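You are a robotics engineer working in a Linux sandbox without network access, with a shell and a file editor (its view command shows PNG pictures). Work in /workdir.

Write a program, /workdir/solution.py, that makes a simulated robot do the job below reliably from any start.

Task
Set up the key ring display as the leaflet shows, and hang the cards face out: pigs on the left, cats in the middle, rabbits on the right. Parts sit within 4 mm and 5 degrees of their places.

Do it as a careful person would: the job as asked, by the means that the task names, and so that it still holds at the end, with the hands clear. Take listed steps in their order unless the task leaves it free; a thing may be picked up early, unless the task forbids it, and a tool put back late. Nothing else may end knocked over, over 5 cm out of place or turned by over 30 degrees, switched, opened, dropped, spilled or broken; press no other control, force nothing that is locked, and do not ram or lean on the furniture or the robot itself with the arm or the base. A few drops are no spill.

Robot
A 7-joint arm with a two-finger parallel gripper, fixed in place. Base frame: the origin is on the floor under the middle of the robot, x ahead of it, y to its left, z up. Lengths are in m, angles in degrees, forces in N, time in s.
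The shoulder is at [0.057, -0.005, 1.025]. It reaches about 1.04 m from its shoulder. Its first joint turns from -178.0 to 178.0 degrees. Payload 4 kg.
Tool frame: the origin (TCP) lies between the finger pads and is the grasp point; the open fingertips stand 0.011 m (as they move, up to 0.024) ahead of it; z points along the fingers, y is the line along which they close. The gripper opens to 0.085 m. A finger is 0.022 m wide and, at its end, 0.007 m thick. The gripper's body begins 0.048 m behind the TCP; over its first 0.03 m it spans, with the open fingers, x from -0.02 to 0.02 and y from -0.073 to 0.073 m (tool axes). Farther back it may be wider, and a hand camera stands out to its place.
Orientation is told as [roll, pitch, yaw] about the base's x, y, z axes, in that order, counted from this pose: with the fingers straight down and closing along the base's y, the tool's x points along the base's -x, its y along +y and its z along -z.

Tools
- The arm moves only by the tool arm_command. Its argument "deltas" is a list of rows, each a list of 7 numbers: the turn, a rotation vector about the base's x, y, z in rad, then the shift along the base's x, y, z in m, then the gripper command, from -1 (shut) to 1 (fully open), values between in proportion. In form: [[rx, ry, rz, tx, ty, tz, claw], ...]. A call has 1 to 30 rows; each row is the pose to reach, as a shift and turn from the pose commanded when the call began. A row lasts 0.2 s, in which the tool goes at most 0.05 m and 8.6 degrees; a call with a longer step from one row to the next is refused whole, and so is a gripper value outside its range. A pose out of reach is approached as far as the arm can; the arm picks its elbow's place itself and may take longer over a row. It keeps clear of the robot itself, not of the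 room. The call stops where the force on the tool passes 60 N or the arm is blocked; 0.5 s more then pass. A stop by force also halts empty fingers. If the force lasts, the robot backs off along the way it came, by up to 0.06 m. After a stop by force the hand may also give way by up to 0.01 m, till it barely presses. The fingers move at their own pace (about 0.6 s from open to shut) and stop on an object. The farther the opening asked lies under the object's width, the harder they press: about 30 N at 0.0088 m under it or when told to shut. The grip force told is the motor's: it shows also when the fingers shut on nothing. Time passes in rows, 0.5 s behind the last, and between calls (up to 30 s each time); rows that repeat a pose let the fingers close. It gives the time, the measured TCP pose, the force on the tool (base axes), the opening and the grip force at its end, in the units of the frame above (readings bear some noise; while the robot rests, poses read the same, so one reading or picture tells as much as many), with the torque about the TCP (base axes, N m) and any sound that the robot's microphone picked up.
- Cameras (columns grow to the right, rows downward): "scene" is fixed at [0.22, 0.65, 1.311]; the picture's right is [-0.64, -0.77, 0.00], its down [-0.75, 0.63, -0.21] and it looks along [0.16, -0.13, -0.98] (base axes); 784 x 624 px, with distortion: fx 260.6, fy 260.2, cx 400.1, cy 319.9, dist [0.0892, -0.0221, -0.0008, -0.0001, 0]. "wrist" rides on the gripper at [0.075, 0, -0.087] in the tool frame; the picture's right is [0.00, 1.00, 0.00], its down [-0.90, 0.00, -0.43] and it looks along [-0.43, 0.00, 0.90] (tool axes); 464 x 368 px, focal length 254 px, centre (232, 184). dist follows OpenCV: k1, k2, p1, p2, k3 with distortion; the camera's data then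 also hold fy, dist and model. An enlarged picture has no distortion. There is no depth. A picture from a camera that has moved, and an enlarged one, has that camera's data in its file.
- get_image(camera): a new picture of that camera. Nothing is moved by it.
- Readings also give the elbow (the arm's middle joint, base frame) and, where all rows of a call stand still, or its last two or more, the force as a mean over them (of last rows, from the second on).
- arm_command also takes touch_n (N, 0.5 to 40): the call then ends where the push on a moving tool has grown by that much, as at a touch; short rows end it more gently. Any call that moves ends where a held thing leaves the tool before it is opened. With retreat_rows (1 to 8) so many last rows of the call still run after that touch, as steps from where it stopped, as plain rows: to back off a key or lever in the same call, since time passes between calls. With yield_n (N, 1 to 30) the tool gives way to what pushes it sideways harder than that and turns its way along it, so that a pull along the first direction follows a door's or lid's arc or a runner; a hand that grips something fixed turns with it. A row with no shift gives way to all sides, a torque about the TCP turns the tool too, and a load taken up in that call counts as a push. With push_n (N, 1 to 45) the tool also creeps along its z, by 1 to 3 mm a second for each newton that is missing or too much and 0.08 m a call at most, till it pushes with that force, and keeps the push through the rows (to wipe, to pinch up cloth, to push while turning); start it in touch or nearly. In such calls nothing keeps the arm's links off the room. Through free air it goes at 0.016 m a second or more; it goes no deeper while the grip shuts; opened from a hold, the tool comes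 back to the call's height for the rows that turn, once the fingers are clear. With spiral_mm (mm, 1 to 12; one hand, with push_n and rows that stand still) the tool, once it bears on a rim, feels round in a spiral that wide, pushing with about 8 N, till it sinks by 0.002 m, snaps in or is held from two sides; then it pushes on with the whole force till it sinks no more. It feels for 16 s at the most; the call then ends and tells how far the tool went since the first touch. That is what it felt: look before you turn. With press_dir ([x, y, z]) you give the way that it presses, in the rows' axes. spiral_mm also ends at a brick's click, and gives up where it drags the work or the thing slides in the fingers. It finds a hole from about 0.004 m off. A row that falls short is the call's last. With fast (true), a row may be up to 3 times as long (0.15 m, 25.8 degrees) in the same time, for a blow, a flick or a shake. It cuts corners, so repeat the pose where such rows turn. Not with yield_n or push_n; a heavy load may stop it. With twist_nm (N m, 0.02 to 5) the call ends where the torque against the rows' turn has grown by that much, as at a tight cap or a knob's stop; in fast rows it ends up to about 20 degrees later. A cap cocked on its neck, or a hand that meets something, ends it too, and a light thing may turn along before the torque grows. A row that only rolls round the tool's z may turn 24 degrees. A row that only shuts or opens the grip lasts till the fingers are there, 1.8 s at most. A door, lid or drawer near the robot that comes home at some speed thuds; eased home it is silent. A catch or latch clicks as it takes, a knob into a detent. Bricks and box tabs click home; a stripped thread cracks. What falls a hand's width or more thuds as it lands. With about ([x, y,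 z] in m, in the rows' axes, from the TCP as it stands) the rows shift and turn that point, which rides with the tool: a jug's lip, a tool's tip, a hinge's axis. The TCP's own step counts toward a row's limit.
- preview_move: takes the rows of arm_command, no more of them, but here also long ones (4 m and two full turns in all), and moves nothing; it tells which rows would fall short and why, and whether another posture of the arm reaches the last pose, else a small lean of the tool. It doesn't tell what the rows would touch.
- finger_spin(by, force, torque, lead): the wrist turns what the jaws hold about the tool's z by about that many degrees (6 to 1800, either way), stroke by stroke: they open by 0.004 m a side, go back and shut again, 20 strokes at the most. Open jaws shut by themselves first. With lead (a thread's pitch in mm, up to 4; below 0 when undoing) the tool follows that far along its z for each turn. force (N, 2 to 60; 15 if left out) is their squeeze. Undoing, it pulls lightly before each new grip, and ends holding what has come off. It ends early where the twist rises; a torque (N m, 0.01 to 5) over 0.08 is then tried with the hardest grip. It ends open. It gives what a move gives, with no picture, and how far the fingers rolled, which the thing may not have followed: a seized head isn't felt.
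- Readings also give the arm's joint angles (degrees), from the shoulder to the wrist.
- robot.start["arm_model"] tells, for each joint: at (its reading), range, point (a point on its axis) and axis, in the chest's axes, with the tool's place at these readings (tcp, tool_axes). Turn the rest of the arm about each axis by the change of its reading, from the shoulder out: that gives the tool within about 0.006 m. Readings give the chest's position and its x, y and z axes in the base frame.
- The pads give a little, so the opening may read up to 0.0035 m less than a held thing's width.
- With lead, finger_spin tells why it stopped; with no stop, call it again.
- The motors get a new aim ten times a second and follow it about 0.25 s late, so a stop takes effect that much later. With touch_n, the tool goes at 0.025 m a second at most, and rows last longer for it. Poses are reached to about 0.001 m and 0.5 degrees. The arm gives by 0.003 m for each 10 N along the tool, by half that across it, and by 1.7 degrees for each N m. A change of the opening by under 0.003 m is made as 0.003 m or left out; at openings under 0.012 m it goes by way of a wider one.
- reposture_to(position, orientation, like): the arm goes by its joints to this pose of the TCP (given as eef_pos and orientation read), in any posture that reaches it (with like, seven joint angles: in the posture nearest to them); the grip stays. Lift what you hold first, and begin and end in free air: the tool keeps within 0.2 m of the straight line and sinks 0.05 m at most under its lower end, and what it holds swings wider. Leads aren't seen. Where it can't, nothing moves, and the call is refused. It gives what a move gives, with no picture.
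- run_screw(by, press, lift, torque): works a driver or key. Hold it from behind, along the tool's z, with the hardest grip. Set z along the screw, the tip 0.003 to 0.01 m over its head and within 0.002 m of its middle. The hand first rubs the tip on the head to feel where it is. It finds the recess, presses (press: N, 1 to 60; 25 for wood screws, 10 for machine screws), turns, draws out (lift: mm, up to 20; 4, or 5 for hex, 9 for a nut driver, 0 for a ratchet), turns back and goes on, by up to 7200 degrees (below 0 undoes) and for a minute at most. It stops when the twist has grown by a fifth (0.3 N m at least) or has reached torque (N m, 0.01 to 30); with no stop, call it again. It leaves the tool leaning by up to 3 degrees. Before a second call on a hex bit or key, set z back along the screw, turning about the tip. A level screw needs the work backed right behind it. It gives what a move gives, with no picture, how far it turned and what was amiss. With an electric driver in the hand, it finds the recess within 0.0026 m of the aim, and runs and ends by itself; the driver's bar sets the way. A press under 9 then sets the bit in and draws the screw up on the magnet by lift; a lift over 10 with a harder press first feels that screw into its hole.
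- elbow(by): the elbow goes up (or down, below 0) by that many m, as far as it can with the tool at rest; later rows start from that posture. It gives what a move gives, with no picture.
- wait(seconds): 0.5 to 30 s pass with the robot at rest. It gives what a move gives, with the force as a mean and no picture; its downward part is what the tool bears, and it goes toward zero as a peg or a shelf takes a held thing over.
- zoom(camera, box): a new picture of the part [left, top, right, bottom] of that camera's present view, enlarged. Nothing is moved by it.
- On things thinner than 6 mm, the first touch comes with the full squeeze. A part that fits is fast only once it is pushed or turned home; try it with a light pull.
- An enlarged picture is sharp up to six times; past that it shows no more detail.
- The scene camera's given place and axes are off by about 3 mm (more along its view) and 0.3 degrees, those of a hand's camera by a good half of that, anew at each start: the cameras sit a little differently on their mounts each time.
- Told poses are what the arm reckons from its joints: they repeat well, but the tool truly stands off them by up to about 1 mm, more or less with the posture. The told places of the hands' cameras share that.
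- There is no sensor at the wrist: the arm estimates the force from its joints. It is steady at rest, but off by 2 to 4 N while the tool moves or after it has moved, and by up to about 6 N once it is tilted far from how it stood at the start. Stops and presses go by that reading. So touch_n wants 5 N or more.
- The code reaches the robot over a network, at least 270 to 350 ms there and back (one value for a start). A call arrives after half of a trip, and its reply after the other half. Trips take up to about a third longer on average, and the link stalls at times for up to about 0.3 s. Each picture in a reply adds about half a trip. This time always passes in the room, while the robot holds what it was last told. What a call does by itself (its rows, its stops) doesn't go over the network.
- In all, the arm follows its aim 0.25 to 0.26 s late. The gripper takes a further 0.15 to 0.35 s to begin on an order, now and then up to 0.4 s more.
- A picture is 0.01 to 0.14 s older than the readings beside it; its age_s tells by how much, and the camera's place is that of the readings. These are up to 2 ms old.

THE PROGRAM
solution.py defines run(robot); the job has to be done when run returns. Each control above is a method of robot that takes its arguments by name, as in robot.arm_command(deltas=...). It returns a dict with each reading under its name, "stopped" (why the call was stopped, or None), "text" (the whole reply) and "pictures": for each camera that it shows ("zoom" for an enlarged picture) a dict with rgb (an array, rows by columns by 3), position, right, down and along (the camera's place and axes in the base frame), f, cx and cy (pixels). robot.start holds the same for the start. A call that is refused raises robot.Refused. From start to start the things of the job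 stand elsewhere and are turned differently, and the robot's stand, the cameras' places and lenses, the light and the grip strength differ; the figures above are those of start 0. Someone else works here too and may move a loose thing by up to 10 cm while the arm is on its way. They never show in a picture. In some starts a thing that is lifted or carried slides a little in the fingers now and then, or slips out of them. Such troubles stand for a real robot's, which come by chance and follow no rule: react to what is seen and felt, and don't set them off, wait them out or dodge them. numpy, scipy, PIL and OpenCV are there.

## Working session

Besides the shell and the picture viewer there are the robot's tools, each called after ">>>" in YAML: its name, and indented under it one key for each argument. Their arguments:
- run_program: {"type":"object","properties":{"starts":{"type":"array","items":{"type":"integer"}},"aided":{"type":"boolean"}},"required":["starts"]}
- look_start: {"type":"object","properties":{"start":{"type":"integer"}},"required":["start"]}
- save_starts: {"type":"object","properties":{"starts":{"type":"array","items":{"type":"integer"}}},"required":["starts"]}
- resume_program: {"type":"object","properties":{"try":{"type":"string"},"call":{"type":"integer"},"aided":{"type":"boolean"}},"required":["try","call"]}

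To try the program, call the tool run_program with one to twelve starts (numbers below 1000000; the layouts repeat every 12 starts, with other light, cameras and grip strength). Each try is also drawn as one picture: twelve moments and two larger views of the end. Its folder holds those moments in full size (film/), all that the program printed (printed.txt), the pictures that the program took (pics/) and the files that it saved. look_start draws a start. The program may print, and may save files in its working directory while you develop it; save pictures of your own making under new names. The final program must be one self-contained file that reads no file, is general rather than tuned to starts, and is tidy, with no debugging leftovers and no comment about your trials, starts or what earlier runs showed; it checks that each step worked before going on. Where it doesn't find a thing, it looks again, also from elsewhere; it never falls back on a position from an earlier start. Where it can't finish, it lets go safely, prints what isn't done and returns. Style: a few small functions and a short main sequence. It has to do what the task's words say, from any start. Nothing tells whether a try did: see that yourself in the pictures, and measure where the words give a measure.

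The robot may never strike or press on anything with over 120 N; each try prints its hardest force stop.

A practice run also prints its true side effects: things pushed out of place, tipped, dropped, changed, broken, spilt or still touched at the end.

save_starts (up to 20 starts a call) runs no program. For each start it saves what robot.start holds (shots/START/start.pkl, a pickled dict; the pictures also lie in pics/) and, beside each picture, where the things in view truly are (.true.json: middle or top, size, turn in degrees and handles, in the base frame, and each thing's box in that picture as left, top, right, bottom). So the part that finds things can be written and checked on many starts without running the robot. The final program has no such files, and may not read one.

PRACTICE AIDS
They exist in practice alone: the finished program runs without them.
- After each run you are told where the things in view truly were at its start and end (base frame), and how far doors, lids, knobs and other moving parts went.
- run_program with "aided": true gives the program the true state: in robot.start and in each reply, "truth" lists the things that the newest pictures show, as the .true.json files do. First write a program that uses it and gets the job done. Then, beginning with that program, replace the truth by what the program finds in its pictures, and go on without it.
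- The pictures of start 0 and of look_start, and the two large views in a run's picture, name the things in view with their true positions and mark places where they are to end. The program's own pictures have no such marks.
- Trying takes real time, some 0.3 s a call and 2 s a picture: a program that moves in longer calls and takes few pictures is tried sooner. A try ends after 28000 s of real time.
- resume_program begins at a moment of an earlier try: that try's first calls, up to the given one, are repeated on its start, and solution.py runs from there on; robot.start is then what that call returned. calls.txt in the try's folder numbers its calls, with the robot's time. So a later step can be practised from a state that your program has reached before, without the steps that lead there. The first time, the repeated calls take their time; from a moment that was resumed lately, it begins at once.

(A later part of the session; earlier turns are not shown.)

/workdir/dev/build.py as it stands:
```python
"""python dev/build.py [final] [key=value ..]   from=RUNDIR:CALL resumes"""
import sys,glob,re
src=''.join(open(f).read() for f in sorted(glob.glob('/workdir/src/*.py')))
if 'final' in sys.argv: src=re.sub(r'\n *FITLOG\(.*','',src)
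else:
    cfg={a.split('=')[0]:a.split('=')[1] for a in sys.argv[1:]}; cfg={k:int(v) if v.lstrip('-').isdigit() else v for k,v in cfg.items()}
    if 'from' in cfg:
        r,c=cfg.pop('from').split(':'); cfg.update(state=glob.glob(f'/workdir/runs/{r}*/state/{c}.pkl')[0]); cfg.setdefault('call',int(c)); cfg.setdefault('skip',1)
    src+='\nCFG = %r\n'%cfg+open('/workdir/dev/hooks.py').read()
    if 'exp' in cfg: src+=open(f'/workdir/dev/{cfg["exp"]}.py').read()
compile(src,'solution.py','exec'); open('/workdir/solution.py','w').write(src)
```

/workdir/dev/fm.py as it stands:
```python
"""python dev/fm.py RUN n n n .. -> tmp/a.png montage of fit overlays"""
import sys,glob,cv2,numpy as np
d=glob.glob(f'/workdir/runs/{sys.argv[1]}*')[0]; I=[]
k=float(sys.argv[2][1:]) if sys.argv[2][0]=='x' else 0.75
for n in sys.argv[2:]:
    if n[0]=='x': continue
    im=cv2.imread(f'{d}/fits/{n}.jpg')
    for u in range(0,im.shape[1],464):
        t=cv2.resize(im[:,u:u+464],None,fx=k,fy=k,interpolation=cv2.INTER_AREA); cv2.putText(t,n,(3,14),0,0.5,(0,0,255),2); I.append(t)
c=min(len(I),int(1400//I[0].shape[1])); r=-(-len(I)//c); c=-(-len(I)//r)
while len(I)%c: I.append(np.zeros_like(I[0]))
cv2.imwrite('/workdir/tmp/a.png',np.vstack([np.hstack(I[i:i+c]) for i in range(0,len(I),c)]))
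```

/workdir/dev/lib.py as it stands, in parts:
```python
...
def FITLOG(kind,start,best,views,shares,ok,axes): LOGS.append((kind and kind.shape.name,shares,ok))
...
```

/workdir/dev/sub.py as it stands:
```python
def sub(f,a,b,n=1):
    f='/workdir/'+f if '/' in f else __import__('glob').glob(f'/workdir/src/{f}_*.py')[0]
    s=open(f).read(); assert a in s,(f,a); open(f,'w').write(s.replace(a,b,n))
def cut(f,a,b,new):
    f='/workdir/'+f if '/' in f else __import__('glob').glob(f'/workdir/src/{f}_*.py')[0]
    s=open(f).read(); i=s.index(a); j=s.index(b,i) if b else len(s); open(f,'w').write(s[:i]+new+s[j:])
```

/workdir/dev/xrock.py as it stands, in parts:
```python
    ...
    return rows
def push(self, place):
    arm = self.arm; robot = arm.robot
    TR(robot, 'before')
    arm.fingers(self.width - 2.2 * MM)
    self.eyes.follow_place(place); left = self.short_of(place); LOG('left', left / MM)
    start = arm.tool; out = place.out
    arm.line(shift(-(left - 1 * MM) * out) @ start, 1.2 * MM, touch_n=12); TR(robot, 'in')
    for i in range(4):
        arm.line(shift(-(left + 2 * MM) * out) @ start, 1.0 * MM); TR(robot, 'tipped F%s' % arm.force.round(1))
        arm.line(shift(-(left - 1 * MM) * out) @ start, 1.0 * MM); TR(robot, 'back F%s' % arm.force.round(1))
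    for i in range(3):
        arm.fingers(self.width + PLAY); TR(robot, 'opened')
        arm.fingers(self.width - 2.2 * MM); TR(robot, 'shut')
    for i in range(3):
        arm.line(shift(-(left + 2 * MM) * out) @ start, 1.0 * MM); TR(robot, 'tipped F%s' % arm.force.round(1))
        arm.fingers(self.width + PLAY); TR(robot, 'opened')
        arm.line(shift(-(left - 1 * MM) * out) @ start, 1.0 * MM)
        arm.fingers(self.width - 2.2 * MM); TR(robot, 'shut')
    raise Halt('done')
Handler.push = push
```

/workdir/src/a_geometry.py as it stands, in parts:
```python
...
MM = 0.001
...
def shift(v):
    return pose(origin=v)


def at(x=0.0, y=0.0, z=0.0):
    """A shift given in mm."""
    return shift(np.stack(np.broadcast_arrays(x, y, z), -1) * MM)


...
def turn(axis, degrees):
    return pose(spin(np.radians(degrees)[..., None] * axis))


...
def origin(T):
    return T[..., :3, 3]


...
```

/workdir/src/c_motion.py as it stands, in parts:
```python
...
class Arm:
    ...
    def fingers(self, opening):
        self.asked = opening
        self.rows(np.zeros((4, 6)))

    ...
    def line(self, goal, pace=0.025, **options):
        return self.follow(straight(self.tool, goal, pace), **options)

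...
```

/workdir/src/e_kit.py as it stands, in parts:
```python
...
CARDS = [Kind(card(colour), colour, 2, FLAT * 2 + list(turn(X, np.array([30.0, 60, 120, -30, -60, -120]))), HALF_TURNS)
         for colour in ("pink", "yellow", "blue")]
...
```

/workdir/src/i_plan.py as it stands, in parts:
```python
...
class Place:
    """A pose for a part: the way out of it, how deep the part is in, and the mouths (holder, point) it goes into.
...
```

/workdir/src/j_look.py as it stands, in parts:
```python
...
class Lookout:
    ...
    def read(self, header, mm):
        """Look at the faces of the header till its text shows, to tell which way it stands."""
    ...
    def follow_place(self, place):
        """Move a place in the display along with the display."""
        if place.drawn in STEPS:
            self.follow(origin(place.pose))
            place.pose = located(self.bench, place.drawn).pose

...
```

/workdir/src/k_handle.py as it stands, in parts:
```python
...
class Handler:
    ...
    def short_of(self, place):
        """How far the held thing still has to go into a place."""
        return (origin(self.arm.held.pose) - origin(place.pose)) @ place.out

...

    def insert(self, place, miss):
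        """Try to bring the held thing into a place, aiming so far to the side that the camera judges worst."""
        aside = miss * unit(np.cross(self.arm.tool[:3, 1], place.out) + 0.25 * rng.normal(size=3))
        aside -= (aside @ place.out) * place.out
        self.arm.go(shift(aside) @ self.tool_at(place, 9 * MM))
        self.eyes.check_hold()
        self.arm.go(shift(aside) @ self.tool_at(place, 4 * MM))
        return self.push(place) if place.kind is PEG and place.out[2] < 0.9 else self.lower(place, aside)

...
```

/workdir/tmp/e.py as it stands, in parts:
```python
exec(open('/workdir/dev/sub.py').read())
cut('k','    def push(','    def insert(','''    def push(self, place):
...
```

```bash
cd /workdir
cat src/e_kit.py src/i_plan.py
```

```text
# ---------------------------------------------------------------- the kit
# Each part has the axes it will have in the display: x to the right, y to the back, z up.

FRONT = turn(X, 90)
HALF_TURNS = np.array([EYE, turn(X, 180), turn(Y, 180), turn(Z, 180)])
SPINS = turn(Z, np.arange(0.0, 360, 15))
COLUMNS = (-62, 0, 62)


@dataclass(eq=False)
class Kind:
    """A kind of thing: its shape and colour, how many there are, how it can lie, and which turns leave it the same."""
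    shape: Shape
    colour: str
    count: int
    lies: list
    alike: np.ndarray = field(default_factory=lambda: EYE[None])
    same: np.ndarray = field(default_factory=lambda: EYE[None])
    least: tuple = (0.45, 0.45, 0.01)


@dataclass(eq=False)
class Thing:
    kind: Kind
    pose: np.ndarray
    lost: bool = False

    @property
    def boxes(self):
        return self.pose @ self.kind.shape.boxes

    @property
    def corners(self):
        return apply(self.boxes, CORNERS).reshape(-1, 3)

    @property
    def screens(self):
        return self.pose @ self.kind.shape.screens


def plinth():
    shape = Shape("plinth", 12).block(box(280, 114.6, 30), "red wood")
    for x in (-110, 110):
        shape.mark(at(x, 12.5, 15), 30.9, 30.9, weight=4)
    return shape.mark(at(y=-57.5) @ FRONT, 152, 20, "grey")


def post():
    shape = Shape("post", 9).block(box(29.8, 29.8, (-109, 111)), "red wood", 2).solid(box(26, 26, (-111, -109)))
    shape.line([(14.9, 7.9, 111), (14.9, 7.9, -87), (14.9, -7.9, -87), (14.9, -7.9, 111)], X)
    shape.line([(14.9, 7.9, -87), (14.9, -7.9, -87)], X, weight=5)
    shape.line([(14.9, 7.9, 111), (6.2, 7.9, 111), (6.2, -7.9, 111), (14.9, -7.9, 111)], Z, weight=3)
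    return shape.mark(at(-4.5, 0, 111), 8.7, 8.7, round=True, weight=3)


def panel():
    shape = Shape("panel", 10).block(box(206, 15, 84), "pale wood", 3)
    for x in COLUMNS:
        shape.mark(at(x, -7.5, 28) @ FRONT, 8.7, 8.9, "dark", round=True, weight=3)
    return shape


def header():
    return Shape("header", 9).block(box(206, 15, 52), "green", 3)


def finial():
    egg = [(10.6 * np.sin(a), -14.2 * np.cos(a)) for a in np.radians(np.arange(20, 181, 16))]
    shape = Shape("finial", 3).turned([(0, -21), (4, -21), (4, -13)], "").bare(box(50, 50, 50))
    shape.turned(egg, "white", rounded=True).screened(box(12, 12, 16))
    return shape.solid(box(19, 19, (-13, 14)), box(7.6, 7.6, (-21, -13)), screen=False)


def peg():
    profile = [(0, -25), (2.7, -25), (3.94, -23), (3.94, 23), (2.7, 25), (0, 25)]
    return Shape("peg", 4).turned(profile, "dark wood").bare(box(9, 9, (24, 26))).solid(box(7.6, 7.6, 50), screen=False).screened(box(5, 5, 48))


def card(colour):
    shape = Shape(colour + " card", 4).block(box(46, 2.3, 76), colour).solid(box(20, (-13, -1), (-22, -2)))
    shape.mark(at(0, -1.15, -4.5) @ FRONT, 41, 41, "grey").bare(box(26, 9, (-25, 2)))
    for side in (FRONT, inv(FRONT)):
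        shape.mark(at(z=26.3) @ side @ at(z=1.15), 12, 12, "-" + colour, round=True, weight=3)
    return shape


def holder(name, size, places, opening, round=False):
    """A block of the kit, with its origin under its middle and slots or holes in its top."""
    shape = Shape(name, 11).block(box(*size[:2], (0, size[2])), "pale wood")
    shape.colours[shape.spots[:, 1, 2] > 0] = "bright wood"
    for x, y in places:
        shape.mark(at(x, y, size[2]), *opening, round=round)
    return Kind(shape, "bright wood", 1, [EYE], least=(0.4, 0.05, 0.05))


def leaflet():
    sheet = Shape("leaflet", 20).block(box(420, (0, 3), (0, 297)), "white")
    return joined((sheet, turn(X, -30))).solid(box(420, (60, 150), (0, 90)), screen=False)


FLAT = [turn(X, 90), turn(X, -90)]
PLINTH = Kind(plinth(), "red wood", 1, [EYE], HALF_TURNS[::3], least=(0.55, 0.3, 0.01))
POST = Kind(post(), "red wood", 2, [turn(Y, -90), EYE], products(HALF_TURNS[:2], SPINS[::6]), least=(0.55, 0.3, 0.01))
PANEL = Kind(panel(), "pale wood", 2, [EYE, *FLAT], HALF_TURNS, least=(0.45, 0.35, 0.01))
HEADER = Kind(header(), "green", 1, [EYE, turn(Y, 90), *FLAT], HALF_TURNS, least=(0.35, 0.5, 0.01))
FINIAL = Kind(finial(), "white", 2, [EYE, turn(X, 84)], same=SPINS)
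PEG = Kind(peg(), "dark wood", 6, [FRONT], same=products(HALF_TURNS[:2], SPINS), least=(0.6, 0.15, 0.01))
CARDS = [Kind(card(colour), colour, 2, FLAT * 2 + list(turn(X, np.array([30.0, 60, 120, -30, -60, -120]))), HALF_TURNS)
         for colour in ("pink", "yellow", "blue")]

RACK_SLOTS = [(0, y) for y in (-55, 0, 55)]
CARD_SLOTS = list(itertools.product((-80, 0, 80), (-35, 35)))
PEG_HOLES = list(itertools.product((-82.5, -27.5, 27.5, 82.5), (-27.5, 27.5)))
RACK = holder("rack", (230, 150, 20), RACK_SLOTS, (209, 18))
CARD_BLOCK = holder("card block", (230, 110, 18), CARD_SLOTS, (48, 3.4))
PEG_BLOCK = holder("peg block", (210, 100, 20), PEG_HOLES, (9, 9), round=True)
LEAFLET = Kind(leaflet(), "white", 1, [EYE], least=(0.4, 0.35, 0.01))

KINDS = [RACK, CARD_BLOCK, PEG_BLOCK, LEAFLET, PLINTH, HEADER, *CARDS, FINIAL, PANEL, POST, PEG]

# How the kit is packed on its board, and where in each holder the parts stand.
PACKING = {RACK: at(-295.6, 73.5), CARD_BLOCK: at(295, 75.7), PEG_BLOCK: at(290.3, -89)}
BENCH_HEIGHT = 0.75
BOARD, TABLE = box(880, 330, (-9, 0)), box(1400, (-230, 700), (-300, -9))
SLOTS = {**{kind: (RACK, products(at(*np.transpose(RACK_SLOTS), height), HALF_TURNS[::3]), 14)
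            for kind, height in ((PANEL, 48), (HEADER, 32))},
         PEG: (PEG_BLOCK, at(*np.transpose(PEG_HOLES), 31), 14), FINIAL: (PEG_BLOCK, at(*np.transpose(PEG_HOLES), 32.8), 8.2),
         **{kind: (CARD_BLOCK, products(at(*np.transpose(CARD_SLOTS), 43), HALF_TURNS[::3]), 13) for kind in CARDS}}
LAID_OUT = {**PACKING, POST: at(-290, np.array([-62, -127]), 15) @ turn(Y, -90),
            LEAFLET: products(at(x=np.arange(-400, 401, 20)), at(y=np.arange(190, 331, 14), z=-9), turn(Z, np.arange(-15.0, 16, 5)))}


# ---------------------------------------------------------------- places

@dataclass(eq=False)
class Place:
    """A pose for a part: the way out of it, how deep the part is in, and the mouths (holder, point) it goes into.
    As drawn, it is told in the axes of its base, and a holder is the place of an earlier part."""
    kind: Kind
    pose: np.ndarray
    out: np.ndarray = field(default_factory=Z.copy)
    depth: float = 0.0
    mouths: list = field(default_factory=list)
    base: Kind = PLINTH
    drawn: "Place" = None
    risk: float = 0.0

    def points(self):
        return np.array([origin(holder.pose @ shift(point)) for holder, point in self.mouths])

    def way(self, *gaps):
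        """Poses of the part when it is out of the mouth by these gaps."""
        return shift((self.depth + np.array(gaps))[:, None] * self.out) @ self.pose

    def turned_like(self, T):
        """Of the poses that are the same as this one, the nearest to T."""
        poses = self.pose @ self.kind.same
        return poses[apart(poses, T)[1].argmin()]

    def has(self, thing, distance=5 * MM, angle=9):
        off = apart(self.turned_like(thing.pose), thing.pose)
        return thing.kind is self.kind and off[0] < distance and off[1] < angle + (7.5 if len(self.kind.same) > 1 else 0)


def leaflet_steps():
    """The parts' places on the plinth in the leaflet's order; a mouth names the step that set its holder."""
    steps = [Place(PLINTH, EYE)]
    posts = [Place(POST, at(s * 110, 12.5, 102) @ turn(Z, 90 + 90 * s), Z, 24 * MM, [(steps[0], (s * 110, 12.5, 15))])
             for s in (-1, 1)]
    grooves = [(post, (s * 103, 12.5, 213)) for s, post in zip((-1, 1), posts)]
    panels = [Place(PANEL, at(0, 12.5, foot + 42), Z, (213 - foot) * MM, grooves) for foot in (15, 99)]
    steps += [*posts, *panels, Place(HEADER, at(0, 12.5, 209), Z, 30 * MM, grooves)]
    steps += [Place(FINIAL, at(s * 114.5, 12.5, 225.8), Z, 8.2 * MM, [(post, (s * 114.5, 12.5, 213))])
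              for s, post in zip((-1, 1), posts)]
    for panel, height in zip(panels, (85, 169)):
        holes = at(np.array(COLUMNS), 5, height) @ turn(X, 78)
        pegs = [Place(PEG, hole @ at(z=13), hole[:3, 2], 12 * MM, [(panel, origin(hole) / MM)]) for hole in holes]
        steps += pegs + [Place(kind, shift(origin(hole @ at(z=18.7))) @ turn(X, 4.3) @ at(z=-26.3), peg.out, 20.5 * MM,
                               [(peg, origin(hole @ at(z=38)) / MM)]) for kind, peg, hole in zip(CARDS, pegs, holes)]
    return steps


def slots(kind):
    """The places for a kind of part in its holder."""
    holder, poses, depth = SLOTS[kind]
    top = origin(holder.shape.boxes[0])[2] * 2
    return [Place(kind, T, Z, depth * MM, [(Place(holder, EYE), (origin(T) * [1, 1, 0] + top * Z) / MM)], holder, risk=0.3)
            for T in poses]


STEPS = leaflet_steps()
STORES = [place for kind in SLOTS for place in slots(kind)]


def located(bench, drawn):
    """A drawn place as its base now stands, moved to where its mouths have been seen."""
    base = level(bench.one(drawn.base).pose)
    place = Place(drawn.kind, base @ drawn.pose, base[:3, :3] @ drawn.out, drawn.depth, drawn=drawn, risk=drawn.risk)
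    holders = [bench.placed.get(earlier) if earlier.mouths else bench.one(earlier.kind) for earlier, _ in drawn.mouths]
    if holders and None not in holders:
        points = np.array([point for _, point in drawn.mouths]) * MM
        place.mouths = [(holder, origin(inv(earlier.pose) @ shift(point)))
                        for holder, (earlier, _), point in zip(holders, drawn.mouths, points)]
        seen, points = place.points(), apply(base, points)
        twist = turn(Z, heading(seen[-1] - seen[0]) - heading(points[-1] - points[0]))
        place.pose = shift(seen.mean(0)) @ twist @ shift(-points.mean(0)) @ place.pose
    return place


def places_for(bench, kind, drawn):
    return [located(bench, place) for place in drawn if place.kind is kind and bench.all(place.base)]


def place_of(bench, thing):
    """Where a thing is, and how it comes out of there."""
    for place in places_for(bench, thing.kind, STEPS[1:] + STORES):
        sunk = (origin(thing.pose) - origin(place.pose)) @ place.out
        if -0.01 < sunk < place.depth and any(Place(thing.kind, shift(sunk * place.out) @ place.pose @ T).has(thing, 0.008, 15)
                                              for T in thing.kind.alike):
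            upright = thing.pose[:3, 2] * np.sign(thing.pose[2, 2])
            return Place(thing.kind, thing.pose, upright if place.out[2] > 0.9 else place.out, place.depth - sunk, place.mouths)
    return Place(thing.kind, thing.pose)


def landing(kind, T):
    """Where a thing that is let go on the board comes to lie: a card that leans back sinks onto its back."""
    if kind not in CARDS or not -0.9 < T[2, 1] < -0.2:
        return T
    foot = at(z=-38 * np.sign(T[2, 2]))
    return facing(np.cross(Z, T[:3, 0]), T[:3, 0], origin(T @ foot)) @ inv(foot)


def rests(bench, thing, shunned=NO_BOXES):
    """Free places where a thing can be put down for a while: in its holder, or on the board."""
    kind, others = thing.kind, np.concatenate([bench.boxes(thing), shunned])
    places = [place for place in places_for(bench, kind, STORES * (kind not in CARDS))
              if clearance(place.pose @ kind.shape.boxes[None],
                           np.concatenate([bench.boxes(thing, place.mouths[0][0]), shunned]))[0] > 4 * MM]
    spots = bench.frame @ products(at(x=np.arange(-400, 401, 25)), at(y=np.arange(-130, 131, 26)))
    for (lie, risk), yaw in itertools.product(RESTING[kind], range(0, 360, 90 if len(kind.same) == 1 else 360)):
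        lie = shift(-Z * lowest(kind.shape, lie)) @ turn(Z, yaw) @ lie
        bodies = (spots @ landing(kind, lie))[:, None] @ kind.shape.boxes
        on_board = within(bench.frame @ box(870, 320, 2000), apply(bodies[:, 0], CORNERS)).all(1)
        room = clearance(bodies, others, 0.06) * on_board
        worth = room - 0.1 * np.abs(norm((origin(spots) - SHOULDER)[:, :2], axis=1) - 0.5) + (room > 0.012)
        places += [Place(kind, spots[k] @ lie, risk=risk) for k in [worth.argmax()] if room[k] > 0.012]
    return places


# ---------------------------------------------------------------- grips

PLAY = 7 * MM
REGRIP = 1.0


@dataclass(eq=False)
class Grip:
    """A tool pose in a part's axes, the part's width between the fingers, and how poor a hold that is."""
    pose: np.ndarray
    width: float
    flaw: float


def grips(kind, width, closing, pinches, bite, flaw=0.0, lever=0.0, step=15, past=None):
    """Grips across a part from all round the closing axis, with the fingertips bite mm past each pinch point, or
    with their leading corner past mm behind the part's xz plane. A pinch far off the middle is poorer by lever."""
    across = facing(np.roll(closing, 1), np.roll(closing, 2)) @ HALF_TURNS[[0] if len(kind.same) > 1 else [0, 3]]
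    found = []
    for pinch, way in itertools.product(pinches, products(turn(closing, np.arange(0.0, 360, step)), across)):
        T = at(*pinch) @ way @ shift(Z * (bite * MM - fingertip(width * MM)))
        if past is not None:
            T = at(y=np.sign(way[1, 2] + 1e-6) * (past - 11 * abs(way[1, 0]))) @ T
        found.append(T)
    room = clearance(np.array(found)[:, None] @ hand_boxes(width * MM)[4:], kind.shape.boxes)
    return [Grip(T, width * MM, flaw + lever * norm(origin(T @ shift(Z * 0.012)))) for T, free in zip(found, room) if free > 0]


def along(axis, values, base=(0, 0, 0)):
    return [np.array(base) + axis * value for value in values]


def card_grips(kind):
    return (grips(kind, 46, X, along(Z, (-22, -8, 6, 20)), 0, 0.8, 5, past=1.4)
            + grips(kind, 46, X, along(Z, (-22, -8, 6, 20)), 0, 0.3, 5, past=4.5)
            + grips(kind, 46, X, along(Z, (-20, -5, 10, 22)), 0, 0.0, 5, past=8)
            + grips(kind, 76, Z, along(X, (-8, 8)), 0, 2.0, past=1.4) + grips(kind, 76, Z, along(X, (-8, 8)), 0, 1.5, past=5)
            + grips(kind, 2.3, Y, along(X, (-12, 0, 12), 28 * Z), 4, 1.0, step=30))


GRIPS = {
    POST: grips(POST, 30, Y, along(Z, (0, 25, 50, 75, 95)), 8, 0, 12) + grips(POST, 30, X, along(Z, (0, 50, 95)), 8, 1, 12),
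    PANEL: grips(PANEL, 15, Y, along(X, range(-60, 61, 15), 28 * Z), 6, 0, 12, step=10),
    HEADER: (grips(HEADER, 15, Y, [(x, 0, z) for x in range(-75, 76, 25) for z in (-12, 12)], 6, 0, 12)
             + grips(HEADER, 52, Z, along(X, range(-90, 91, 30)), 0, 0.5, 12, past=6)
             + grips(HEADER, 52, Z, along(X, range(-60, 61, 30)), 0, 1.5, 12, past=2.5)),
    FINIAL: grips(FINIAL, 21.2, Y, [(0, 0, 0)], 6) + grips(FINIAL, 21.2, Y, [(0, 0, 3)], 6.5, 0.4),
    PEG: grips(PEG, 8, Y, along(Z, [17]), 1) + grips(PEG, 8, Y, along(Z, (0, 13)), 4, 3),
    **{kind: card_grips(kind) for kind in CARDS}}
# How a part may be put down on the board, and how risky that is.
RESTING = {POST: [(turn(Y, -90), 0), (EYE, 0.3)], PANEL: [(EYE, 1)], FINIAL: [(EYE, 3)], PEG: [],
           HEADER: [(EYE, 0.3), (turn(Y, 90), 1), (turn(Y, -90), 1)],
           **{kind: list(zip(turn(X, np.array([104, -90, -18, -162])), (0.5, 0, 0.3, 0.5))) for kind in CARDS}}


@dataclass
class Handling:
    """How many mm under its width a thing is gripped and past its seat it is pressed, by how many degrees it may sit
    askew between the pads, and by how many mm the empty hand draws back and the thing is lifted out."""
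    squeeze: float = 9
    press: float = 3
    wobble: float = 0.3
    back: float = 70
    lift: float = 40


HANDLING = {PLINTH: Handling(), POST: Handling(), PANEL: Handling(), HEADER: Handling(), FINIAL: Handling(6, 2.5, 3),
            PEG: Handling(9, 3, 1), **{kind: Handling(5, 0.3, 3, 45, 26) for kind in CARDS}}


def hand_way(place, tools):
    """For tool poses at a place: those with the empty hand drawn back, and those with the part lifted out."""
    handling = HANDLING[place.kind]
    back = tools[:, None] @ at(z=-handling.back * np.array([0, 0.2, 0.5, 1]))
    return back, place.way(0.01, handling.lift * MM) @ inv(place.pose) @ tools[:, None]


def grip_costs(bench, camera, thing, place, choices, placing):
    """For each grip: the cost of using it at a place (inf: not possible) and the tool pose that does it best.
    At the end of the reach a board may be taken with a lean of the hand, which it follows as the fingers close."""
    leans = np.array([0.0, -8, 8] if place.kind in (PANEL, HEADER) and not placing else [0.0])
    leaning = at(z=10) @ turn(X, leans) @ at(z=-10)
    tools = np.concatenate([products(place.pose, place.kind.same, grip.pose, leaning) for grip in choices])
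    widths, cost = np.repeat([[grip.width, grip.flaw / 2] for grip in choices], len(tools) // len(choices), 0).T
    cost += np.resize((10 if place.mouths else 2) * (leans != 0), len(cost))
    wrists = origin(tools) - HAND * tools[:, :3, 2]
    cost[(norm(wrists - SHOULDER, axis=1) > 0.731) | (tools[:, 2, 2] > 0.1)] = np.inf
    ground, others = np.concatenate([bench.ground(), STAND]), bench.boxes(thing)
    for width in np.unique(widths):
        these = np.flatnonzero((widths == width) & np.isfinite(cost))
        back, lifted = hand_way(place, tools[these])
        for poses, opening, boxes, least in ((back[:, :1], width, ground, -1.2 * MM), (back, width + PLAY, others, 0.8 * MM),
                                             (lifted, width, others, 2 * MM), (back[:, :1], width + PLAY, ground, -1.2 * MM)):
            left = np.isfinite(cost[these])
            bodies = poses[left][:, :, None] @ hand_boxes(opening)
            room = clearance(bodies.reshape(-1, poses.shape[1] * bodies.shape[2], 4, 4), boxes, 6 * MM)
            cost[these[left]] += np.where(room < least, np.inf, (6 * MM - room) * (30 if boxes is ground else 150))
    these = np.flatnonzero(np.isfinite(cost))
    if len(these):
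        joints, effort = efforts(np.concatenate([way[:, ::-1][:, [0, -1]] for way in hand_way(place, tools[these])], 1))
        arm_room = clearance(arm_boxes(joints[np.arange(len(these)), effort.argmin(1)]), np.concatenate([ground, others]))
        cost[these] += effort.min(1) + np.where(arm_room < 0.012, np.inf, 0)
    if placing and place.mouths:
        for k in np.flatnonzero(np.isfinite(cost)):
            cost[k] += blindness(camera, place, tools[k], widths[k])
    cost, tools = cost.reshape(len(choices), -1), tools.reshape(len(choices), -1, 4, 4)
    return cost.min(1), tools[np.arange(len(choices)), cost.argmin(1)]


def blindness(camera, place, tool, width):
    """How poorly the camera will see the mouths of a place, and the end of the part that goes in."""
    mouths = place.points()
    lifted = place.way(0.015)[0] @ inv(place.pose) @ tool
    eye, ends = origin(lifted @ camera.lens), mouths + 0.015 * place.out
    slant = np.degrees(np.arccos(unit(eye - mouths) @ place.out))
    outside = (np.abs(camera.pixels(lifted, mouths) - camera.size / 2) > camera.size / 2 - 15).any(1)
    covered = hidden(eye, ends, lifted @ hand_screens(width))
    return (2 * outside + covered + 0.04 * np.maximum(np.abs(slant - 45) - 15, 0)).mean()


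def stages(bench, camera, thing, goals, between):
    """The cost of going on from each place (the goals first), and of going on with each grip."""
    def costs_at(place):
        return grip_costs(bench, camera, thing, place, GRIPS[thing.kind], True)[0]

    arriving = np.array([costs_at(place) for place in goals + between])
    leaving = np.array([costs if (T := landing(thing.kind, place.pose)) is place.pose else costs_at(Place(thing.kind, T))
                        for place, costs in zip(goals + between, arriving)])
    risks = np.array([place.risk for place in goals + between])
    further = risks + np.repeat([0, np.inf], [len(goals), len(between)])
    for _ in range(3):
        onward = (arriving + further[:, None]).min(0)
        further[len(goals):] = (risks + REGRIP + (leaving + onward).min(1))[len(goals):]
    return further, (arriving + further[:, None]).min(0)
```

```bash
cd /workdir && cat dev/sub.py && python - <<'EOF'
exec(open('dev/sub.py').read())
cut('e_kit', "        steps += pegs + [Place(kind, shift(origin(hole @ at(z=18.7)))", "    return steps\n", '''        tips = holes @ at(z=38) @ turn(X, 1.3)
        steps += pegs + [Place(kind, shift(origin(tip @ at(z=-22.2))) @ turn(X, 3) @ at(z=-26.3), tip[:3, 2], 24 * MM,
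                               [(peg, origin(tip) / MM)]) for kind, peg, tip in zip(CARDS, pegs, tips)]
''')
cut('k_handle', "    def push(self, place):", "    def insert(", '''    def push(self, place):
        """Push the held peg into its hole, with a light grip that lets it turn into line. The display gives way before
        the arm feels it, so the camera watches each step. Pegs with cards work loose if the display rocks: once there
        are any, the push ends just short of the hole's bottom. Gives whether the peg got there."""
        arm, firm, stood = self.arm, self.arm.asked, -np.inf
        spare = 0.3 * MM if any(step.kind in CARDS for step in self.bench.placed) else -2 * MM
        arm.fingers(self.width - 2.2 * MM)
        for _ in range(16):
            self.eyes.follow_place(place)
            left, stands = self.short_of(place) - spare, origin(place.pose) @ place.out
            stood = max(stood, stands)
            FITLOG(None, 'push left %.1f yield %.1f' % ((left + spare) / MM, (stood - stands) / MM), *[0] * 5)
            if left < 0.6 * MM or stood - stands > (0.9 if left + spare < 3 * MM else 2) * MM:
                break
            step = max(left, MM) if left < 3.5 * MM else min(left - 2.2 * MM, 5 * MM)
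            arm.line(shift(-step * place.out) @ arm.tool, 1.2 * MM, touch_n=12)
        if left + spare < 3 * MM:
            return True
        arm.fingers(firm)
        return False

''')
EOF
sed -n '/def leaflet_steps/,/return steps/p' src/e_kit.py; python dev/build.py from=029:409 call=408 last=19 troubles=0 limit=2400
```

```text
def sub(f,a,b,n=1):
    f='/workdir/'+f if '/' in f else __import__('glob').glob(f'/workdir/src/{f}_*.py')[0]
    s=open(f).read(); assert a in s,(f,a); open(f,'w').write(s.replace(a,b,n))
def cut(f,a,b,new):
    f='/workdir/'+f if '/' in f else __import__('glob').glob(f'/workdir/src/{f}_*.py')[0]
    s=open(f).read(); i=s.index(a); j=s.index(b,i) if b else len(s); open(f,'w').write(s[:i]+new+s[j:])Traceback (most recent call last):
  File "<stdin>", line 2, in <module>
  File "<string>", line 5, in cut
IndexError: list index out of range
```

>>> resume_program:
  try: "029_start5"
  call: 408
  aided: true

```text
start 5: the program ran to its end; ended at 1428 s after 387 calls; force stops 0; side effects: show cat0 is still touched; picture: runs/043_start5/film.png
truly, at the start (base frame, m): display plinth middle [0.286, 0.607, 0.764], turned -52.0 degrees; grooved post middle [-0.094, 0.618, 0.764], turned 43.0 degrees; grooved post middle [-0.048, 0.665, 0.764], turned 43.0 degrees; peg panel middle [0.081, 0.804, 0.797], turned -44.0 degrees; dark wooden peg middle [0.308, 0.316, 0.78], turned -44.0 degrees; pig key ring card middle [0.528, 0.421, 0.756], turned 28.0 degrees; dark wooden peg middle [0.348, 0.278, 0.78], turned -44.0 degrees; cat key ring card middle [0.549, 0.351, 0.761], turned -44.0 degrees; dark wooden peg middle [0.387, 0.24, 0.78], turned -44.0 degrees; rabbit key ring card middle [0.427, 0.428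, 0.792], turned -44.0 degrees; peg panel middle [0.043, 0.765, 0.797], turned -44.0 degrees; dark wooden peg middle [0.27, 0.277, 0.78], turned -44.0 degrees; pig key ring card middle [0.596, 0.229, 0.744], turned 73.0 degrees; dark wooden peg middle [0.31, 0.239, 0.78], turned -44.0 degrees; cat key ring card middle [0.378, 0.378, 0.792], turned -44.0 degrees; dark wooden peg middle [0.35, 0.201, 0.78], turned -44.0 degrees
truly, at the end (base frame, m): display plinth middle [0.263, 0.567, 0.764], turned -45.0 degrees; grooved post middle [0.35, 0.499, 0.866], turned 135.0 degrees; grooved post middle [0.194, 0.654, 0.866], turned -45.0 degrees; peg panel middle [0.271, 0.577, 0.905], turned -45.0 degrees; dark wooden peg middle [0.301, 0.518, 0.935], turned -36.0 degrees; pig key ring card middle [0.16, 0.552, 0.761], turned -31.0 degrees; dark wooden peg middle [0.296, 0.515, 0.846], turned -50.0 degrees; cat key ring card middle [0.109, 0.453, 0.835], turned -122.0 degrees; dark wooden peg middle [0.213, 0.606, 0.934], turned -47.0 degrees; rabbit key ring card middle [0.245, 0.467, 0.761], turned -41.0 degrees; peg panel middle [0.271, 0.577, 0.821], turned -45.0 degrees; dark wooden peg middle [0.257, 0.562, 0.934], turned -41.0 degrees; pig key ring card middle [0.206, 0.599, 0.905], turned -43.0 degrees; dark wooden peg middle [0.253, 0.558, 0.846], turned -43.0 degrees; cat key ring card middle [0.206, 0.503, 0.761], turned -26.0 degrees; rabbit key ring card middle [0.436, 0.322, 0.792], turned -44.0 degrees
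Trouble: the yellow card is not where it was thought to be
halt troubles
calls 780 real 545 troubles 1
```

```bash
cd /workdir && grep -v "fit#" runs/043_start5/log.txt | grep -v "grasp\|pick\|inspect" | cut -c1-200
```

```text
408 0s carry_out step11 pink card
409 7s REFUSED reposture_to it found no way there; nothing moved
409 8s REFUSED reposture_to it found no way there; nothing moved
410 8s REFUSED reposture_to it found no way there; nothing moved
410 9s REFUSED reposture_to it found no way there; nothing moved
411 10s REFUSED reposture_to it found no way there; nothing moved
412 10s REFUSED reposture_to it found no way there; nothing moved
423 24s put rest pink card[-100 -104 1] x[0 -1 0] z[1 0 0] 
431 41s insert 0.0 -> True left -0.0 
446 56s put step11 pink card[-66 73 77] x[1 0 0] z[0 -0.1 1] 
460 73s insert 0.0 -> True left 0.6 
465 78s PEGS [-7.8 86] 84 [-7.1 87] 81 [-7.1 87] 81
465 78s carry_out step12 yellow card
482 96s put step12 yellow card[-5 75 77] x[1 0 0] z[0 -0.1 1] 
496 111s insert 0.0 -> True left -0.6 
501 116s PEGS [-7.8 86] 85 [-7.8 86] 84 [-7.1 87] 81
501 116s carry_out step13 blue card
514 130s put step13 blue card[60 74 77] x[1 0 0] z[0 -0.1 1] 
529 147s insert 0.0 -> True left 0.1 
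534 153s PEGS [-7.8 86] 85 [-7.8 86] 85 [-7.1 86] 83
534 153s carry_out step14 peg
535 158s REFUSED reposture_to it found no way there; nothing moved
536 159s REFUSED reposture_to it found no way there; nothing moved
537 160s REFUSED reposture_to it found no way there; nothing moved
547 171s put step14 peg[-66 78 186] x[1 0 0] z[0 -1 0.2] 
548 173s REFUSED reposture_to it found no way there; nothing moved
561 186s push left 15.5 yield 0.0
563 188s push left 10.8 yield 0.2
564 190s arm_command 5 F [-4 -0.2 3] w8.1 
565 191s push left 5.1 yield 0.2
567 193s push left 2.7 yield 0.1
569 196s push left 1.5 yield 0.2
571 198s push left 0.6 yield 0.4
573 201s push left 0.6 yield 1.6
573 201s insert 0.0 -> True left 0.6 
578 207s PEGS [-8.5 86] 85 [-8.5 86] 85 [-7.8 86] 85 [-7.8 171] 82
578 207s carry_out step15 peg
590 224s put step15 peg[-4 78 186] x[1 0 0] z[0 -1 0.2] 
606 241s push left 16.6 yield 0.0
608 243s push left 11.6 yield 0.1
610 247s push left 6.3 yield 0.1
612 251s push left 2.9 yield 0.1
613 254s arm_command 2 F [-3.2 -1.7 3.4] w8.1 
614 256s push left 1.3 yield 0.3
616 260s push left 0.1 yield 0.2
618 263s push left 0.0 yield 0.9
620 268s push left -0.4 yield 1.8
620 268s insert 0.0 -> True left -0.4 
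625 275s PEGS [-9.9 85] 87 [-9.9 85] 87 [-9.2 85] 86 [-7.1 170] 83 [-7.8 170] 83
625 275s carry_out step16 peg
636 289s put step16 peg[60 78 186] x[1 0 0] z[0 -1 0.2] 
649 307s push left 17.8 yield 0.0
651 310s push left 13.0 yield 0.2
653 314s push left 8.0 yield 0.1
655 318s push left 3.3 yield 0.4
657 322s push left 2.2 yield 0.3
659 325s push left 0.7 yield 0.3
661 329s push left 0.6 yield 0.9
663 333s push left -0.1 yield 1.7
663 333s insert 0.0 -> True left -0.1 
668 342s PEGS [-12 84] 91 [-11.3 84] 90 [-10.6 85] 89 [-7.1 170] 83 [-7.8 170] 83 [-7.8 171] 81
668 342s carry_out step17 pink card
680 357s put rest pink card[-100 -104 12] x[0 1 0] z[1 0 -0.2] 
688 371s insert 0.0 -> True left -0.9 
702 396s put rest pink card[-100 -104 36] x[0 -1 0] z[0.3 0 1] 
702 399s REFUSED reposture_to it found no way there; nothing moved
712 415s insert 0.0 -> True left -0.8 
720 432s REFUSED reposture_to it found no way there; nothing moved
721 433s REFUSED reposture_to it found no way there; nothing moved
722 434s REFUSED reposture_to it found no way there; nothing moved
728 442s arm_command 8 F [0.3 -3.1 4.2] w53.1 STOP in row 8: the force on the tool chan 
731 450s put step17 pink card[-64 77 162] x[1 0 0] z[0 -0.1 1] 
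745 478s insert 0.0 -> True left -0.1 
750 486s PEGS [-13.4 82] 97 [-13.4 82] 97 [-12.7 83] 95 [-7.8 170] 84 [-7.8 170] 83 [-7.8 171] 81
750 486s carry_out step18 yellow card
766 514s put rest yellow card[-100 -104 36] x[0 -1 0] z[0.3 0 1] 
767 519s REFUSED reposture_to it found no way there; nothing moved
776 538s insert 0.0 -> True left -0.1 
780 545s END t 1427.1
```

```bash
cd /workdir && sed -i "s#{f}_\*.py#{f[0]}_*.py#g" dev/sub.py && python - <<'EOF'
exec(open('dev/sub.py').read())
cut('e', "        steps += pegs + [Place(kind, shift(origin(hole @ at(z=18.7)))", "    return steps\n", '''        tips = holes @ at(z=38) @ turn(X, 1.3)
        steps += pegs + [Place(kind, shift(origin(tip @ at(z=-22.2))) @ turn(X, 3) @ at(z=-26.3), tip[:3, 2], 24 * MM,
                               [(peg, origin(tip) / MM)]) for kind, peg, tip in zip(CARDS, pegs, tips)]
''')
cut('k', "    def push(self, place):", "    def insert(", '''    def push(self, place):
        """Push the held peg into its hole, with a light grip that lets it turn into line. The display gives way before
        the arm feels it, so the camera watches each step. Pegs with cards work loose if the display rocks: once there
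        are any, the push ends just short of the hole's bottom. Gives whether the peg got there."""
        arm, firm, stood = self.arm, self.arm.asked, -np.inf
        spare = 0.5 * MM if any(step.kind in CARDS for step in self.bench.placed) else -2 * MM
        arm.fingers(self.width - 2.2 * MM)
        for _ in range(16):
            self.eyes.follow_place(place)
            left, stands = self.short_of(place) - spare, origin(place.pose) @ place.out
            stood = max(stood, stands)
            FITLOG(None, 'push left %.1f yield %.1f' % ((left + spare) / MM, (stood - stands) / MM), *[0] * 5)
            if left < 0.6 * MM or stood - stands > (0.9 if left + spare < 3 * MM else 2) * MM:
                break
            step = max(left, MM) if left < 3.5 * MM else min(left - 2.2 * MM, 5 * MM)
            arm.line(shift(-step * place.out) @ arm.tool, 1.2 * MM, touch_n=12)
        if left + spare < 3 * MM:
            return True
        arm.fingers(firm)
        return False

''')
EOF
sed -n '/tips = /,/return steps/p' src/e_kit.py; grep -A12 "^731" runs/043_start5/log.txt | head -0; sed -n '/^668/,/^731/p' runs/043_start5/log.txt | cut -c1-170 | grep -v REFUSED; tail -12 runs/043_start5/log.txt | cut -c1-200; python dev/build.py from=029:409 call=408 last=19 troubles=0 limit=2400
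```

```text
668 342s PEGS [-12 84] 91 [-11.3 84] 90 [-10.6 85] 89 [-7.1 170] 83 [-7.8 170] 83 [-7.8 171] 81
668 342s carry_out step17 pink card
668 344s pick pink card[475 76 6] x[-0.5 0.9 0] z[0.9 0.4 -0.2] grip46@[0 -5 10] z[0 -1 0.3] x[0 0.3 1] 
673 350s fit#128 pink card [0.98 1] [-0.9 0.5 0] [2.1 1.8 -4.4] ERR [1.2 1.8 6]
675 351s fit#129 pink card [0.97 1] [0 0 0] [-0.1 0 -0.3] ERR [1.1 1.7 5.7]
678 353s grasp -> True w46.1 g18
680 355s fit#130 pink card [0.91 1] [-0.1 -0.1 -0.1] [-0.5 -0.2 0.4] ERR [-1 0.5 -0.9]
680 357s put rest pink card[-100 -104 12] x[0 1 0] z[1 0 -0.2] 
684 366s fit#131 pink card [0.92 1] [0.1 -0.1 -0.1] [0 -0.2 -0.3] ERR [0.2 -0.3 -0.6]
686 368s fit#132 pink card [0.93 1] [0 0 0.1] [-0.2 -0.1 -0.1] ERR [-0.7 -0.2 -0.5]
688 371s insert 0.0 -> True left -0.9 
690 374s inspect pink card[-100 -104 12] x[0 1 0] z[1 0 -0.2] 
692 376s fit#133 pink card [0.98 1] [0.3 -0.7 0] [-0.5 -0.8 -1.8] ERR [1.4 -0.6 5.9]
692 378s pick pink card[-100 -105 10] x[0 1 0] z[1 0 -0.2] grip46@[0 -2 -5] z[0 -0.9 -0.5] x[0 -0.5 0.9] 
695 385s fit#134 pink card [0.95 1] [0.4 -0.2 0.1] [-0.8 0.7 -0.2] ERR [0.4 -0.7 5.7]
697 387s fit#135 pink card [0.94 1] [0 0 0] [-0.1 0.1 0] ERR [0.3 -0.7 5.6]
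700 391s grasp -> True w46.1 g16
702 393s fit#136 pink card [0.89 1] [2 1 -1.3] [0.2 -0.6 0.9] ERR [-1.3 0.2 -0.6]
702 396s put rest pink card[-100 -104 36] x[0 -1 0] z[0.3 0 1] 
708 411s fit#137 pink card [0.93 1] [0 0 0] [-1.8 -0.1 -1] ERR [-0.1 -1.5 -2.2]
710 413s fit#138 pink card [0.93 1] [-0.1 -0.1 0.1] [-0.2 -0.2 0.2] ERR [-0.7 -1.5 -2.8]
712 415s insert 0.0 -> True left -0.8 
714 419s inspect pink card[-74 -104 0] x[0 -1 0] z[1 0 0] 
716 422s fit#139 pink card [0.95 1] [0 -0.3 -2.4] [2.1 -0.9 0.5] ERR [-0.1 0 -6.6]
716 422s pick pink card[-72 -103 1] x[0 -1 0] z[1 0 0] grip46@[0 -6 6] z[0 0.7 -0.7] x[0 0.7 0.7] 
724 437s fit#140 pink card [0.91 1] [-0.1 0.5 0.3] [-0.7 0.1 0] ERR [-0.6 -0.4 -6.6]
726 439s fit#141 pink card [0.89 0.99] [0 0 0] [-0.1 0.2 -0.2] ERR [-0.9 -0.3 -6.8]
728 442s arm_command 8 F [0.3 -3.1 4.2] w53.1 STOP in row 8: the force on the tool chan 
729 447s grasp -> True w46.1 g16
731 450s fit#142 pink card [0.9 1] [-0.3 0.2 0.2] [0.5 -0.7 1.5] ERR [-0.2 0.3 -0.5]
766 512s fit#154 yellow card [0.85 1] [1.6 0.6 -0.5] [-1.3 -0.2 -0.4] ERR [0.3 0.2 -1]
766 514s put rest yellow card[-100 -104 36] x[0 -1 0] z[0.3 0 1] 
767 519s REFUSED reposture_to it found no way there; nothing moved
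772 534s fit#155 yellow card [0.94 0.97] [0 0.1 0.1] [-1 0 -0.6] ERR [-0.4 -1.1 -2.9]
774 535s fit#156 yellow card [0.93 0.96] [0 -0.1 0] [-0.2 -0.2 -0.2] ERR [-0.5 -1.6 -2.2]
776 538s insert 0.0 -> True left -0.1 
778 541s inspect yellow card[-74 -104 0] x[0 -1 0] z[1 0 0] 
780 545s fit#157 yellow card [0.27 0.56] [0.1 1 75.6] [52.3 -30 1.5] ERR [15.8 14.1 -84.6]
780 545s fit#158 yellow card [0.32 1] [3.4 -26 -68.4] [45.1 -24.7 1.9] ERR [-14 -84.2 -11.3]
780 545s fit#159 yellow card [0.37 0] [-69 4.3 -17.3] [44.6 55.7 9.6] ERR [-83.9 -46.3 -2.5]
780 545s TROUBLE Trouble('the yellow card is not where it was thought to be') ['carry_out', 'bring', 'put', 'check_seat', 'inspect', 'refit', 'track']
780 545s END t 1427.1Traceback (most recent call last):
  File "<stdin>", line 2, in <module>
  File "<string>", line 6, in cut
ValueError: substring not found
```

```bash
cd /workdir && python - <<'EOF'
exec(open('dev/sub.py').read())
cut('i', "        steps += pegs + [Place(kind, shift(origin(hole @ at(z=18.7)))", "    return steps\n", '''        tips = holes @ at(z=38) @ turn(X, 1.3)
        steps += pegs + [Place(kind, shift(origin(tip @ at(z=-22.2))) @ turn(X, 3) @ at(z=-26.3), tip[:3, 2], 24 * MM,
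                               [(peg, origin(tip) / MM)]) for kind, peg, tip in zip(CARDS, pegs, tips)]
''')
cut('k', "    def push(self, place):", "    def insert(", '''    def push(self, place):
        """Push the held peg into its hole, with a light grip that lets it turn into line. The display gives way before
        the arm feels it, so the camera watches each step. Pegs with cards work loose if the display rocks: once there
        are any, the push ends just short of the hole's bottom. Gives whether the peg got there."""
        arm, firm, stood = self.arm, self.arm.asked, -np.inf
        spare = 0.5 * MM if any(step.kind in CARDS for step in self.bench.placed) else -2 * MM
        arm.fingers(self.width - 2.2 * MM)
        for _ in range(16):
            self.eyes.follow_place(place)
            left, stands = self.short_of(place) - spare, origin(place.pose) @ place.out
            stood = max(stood, stands)
            FITLOG(None, 'push left %.1f yield %.1f' % ((left + spare) / MM, (stood - stands) / MM), *[0] * 5)
            if left < 0.6 * MM or stood - stands > (0.9 if left + spare < 3 * MM else 2) * MM:
                break
            step = max(left, MM) if left < 3.5 * MM else min(left - 2.2 * MM, 5 * MM)
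            arm.line(shift(-step * place.out) @ arm.tool, 1.2 * MM, touch_n=12)
        if left + spare < 3 * MM:
            return True
        arm.fingers(firm)
        return False

''')
EOF
sed -n '/tips = /,/return steps/p' src/i_plan.py; sed -n '/^750/,/^766/p' runs/043_start5/log.txt | cut -c1-170 | grep -v REFUSED; sed -n '/^775/,$p' runs/043_start5/moves.txt | cut -c1-200;  python dev/fm.py 043 156 157; python dev/build.py from=029:409 call=408 last=19 troubles=0 limit=2400
```

```text
        tips = holes @ at(z=38) @ turn(X, 1.3)
        steps += pegs + [Place(kind, shift(origin(tip @ at(z=-22.2))) @ turn(X, 3) @ at(z=-26.3), tip[:3, 2], 24 * MM,
                               [(peg, origin(tip) / MM)]) for kind, peg, tip in zip(CARDS, pegs, tips)]
    return steps
750 486s PEGS [-13.4 82] 97 [-13.4 82] 97 [-12.7 83] 95 [-7.8 170] 84 [-7.8 170] 83 [-7.8 171] 81
750 486s carry_out step18 yellow card
750 489s pick yellow card[355 132 21] x[1 0 0] z[0 -0.9 0.4] grip46@[0 0 22] z[0 -0.7 -0.7] x[0 0.7 -0.7] 
755 495s fit#151 yellow card [0.89 1] [1.8 -1.9 -1.6] [1.9 5.5 -3.9] ERR [-1.5 2.3 5.9]
755 497s pick yellow card[353 137 17] x[1 0 0] z[0 -0.9 0.3] grip46@[0 0 -20] z[0 -0.7 -0.7] x[0 -0.7 0.7] 
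759 504s fit#152 yellow card [0.94 1] [0.3 0.2 0] [0.9 -0.9 -0.9] ERR [-0.3 2.2 5]
761 506s fit#153 yellow card [0.93 1] [0 0 0] [0 0 0] ERR [-0.3 2.2 4.9]
764 510s grasp -> True w46.1 g16
766 512s fit#154 yellow card [0.85 1] [1.6 0.6 -0.5] [-1.3 -0.2 -0.4] ERR [0.3 0.2 -1]
775 arm 1 dt1.7 [-0.7  0.3 -4.8] [ 66.5 493.4 781.8] [  0.8  62.4 -45.2] q [ 54  60  -4 122  78 -60   2] F [ 0.6 -1.4  3.5] w46.1 
776 arm 4 dt1.6 [ 0.2 -0.2 -4.6] [ 66.5 493.5 777.3] [  1.6  62.7 -44.5] q [ 53  60  -4 122  77 -60   4] F [-0.1  0.9  4.3] w46.1 
777 arm 4 dt1.9 [0. 0. 0.] [ 66.5 493.4 777.2] [  1.6  62.7 -44.5] q [ 53  60  -4 122  77 -60   4] F [-0.1  0.7  4.4] w53.6 
778 arm 6 dt2.0 [ 27.6 -28.9  20.6] [ 94.  463.9 797.5] [  1.7  62.6 -44.4] q [ 49  57  -1 124  84 -62   2] F [-0.8  0.4  1.3] w53.9 
779 rep 0 dt3.8  [104.5 456.3 837.6] [  7.1  26.6 -27.4] q [ 68  32   1 116 127 -33 -50] F [-0.4 -0.8  1.5] w53.9 
```

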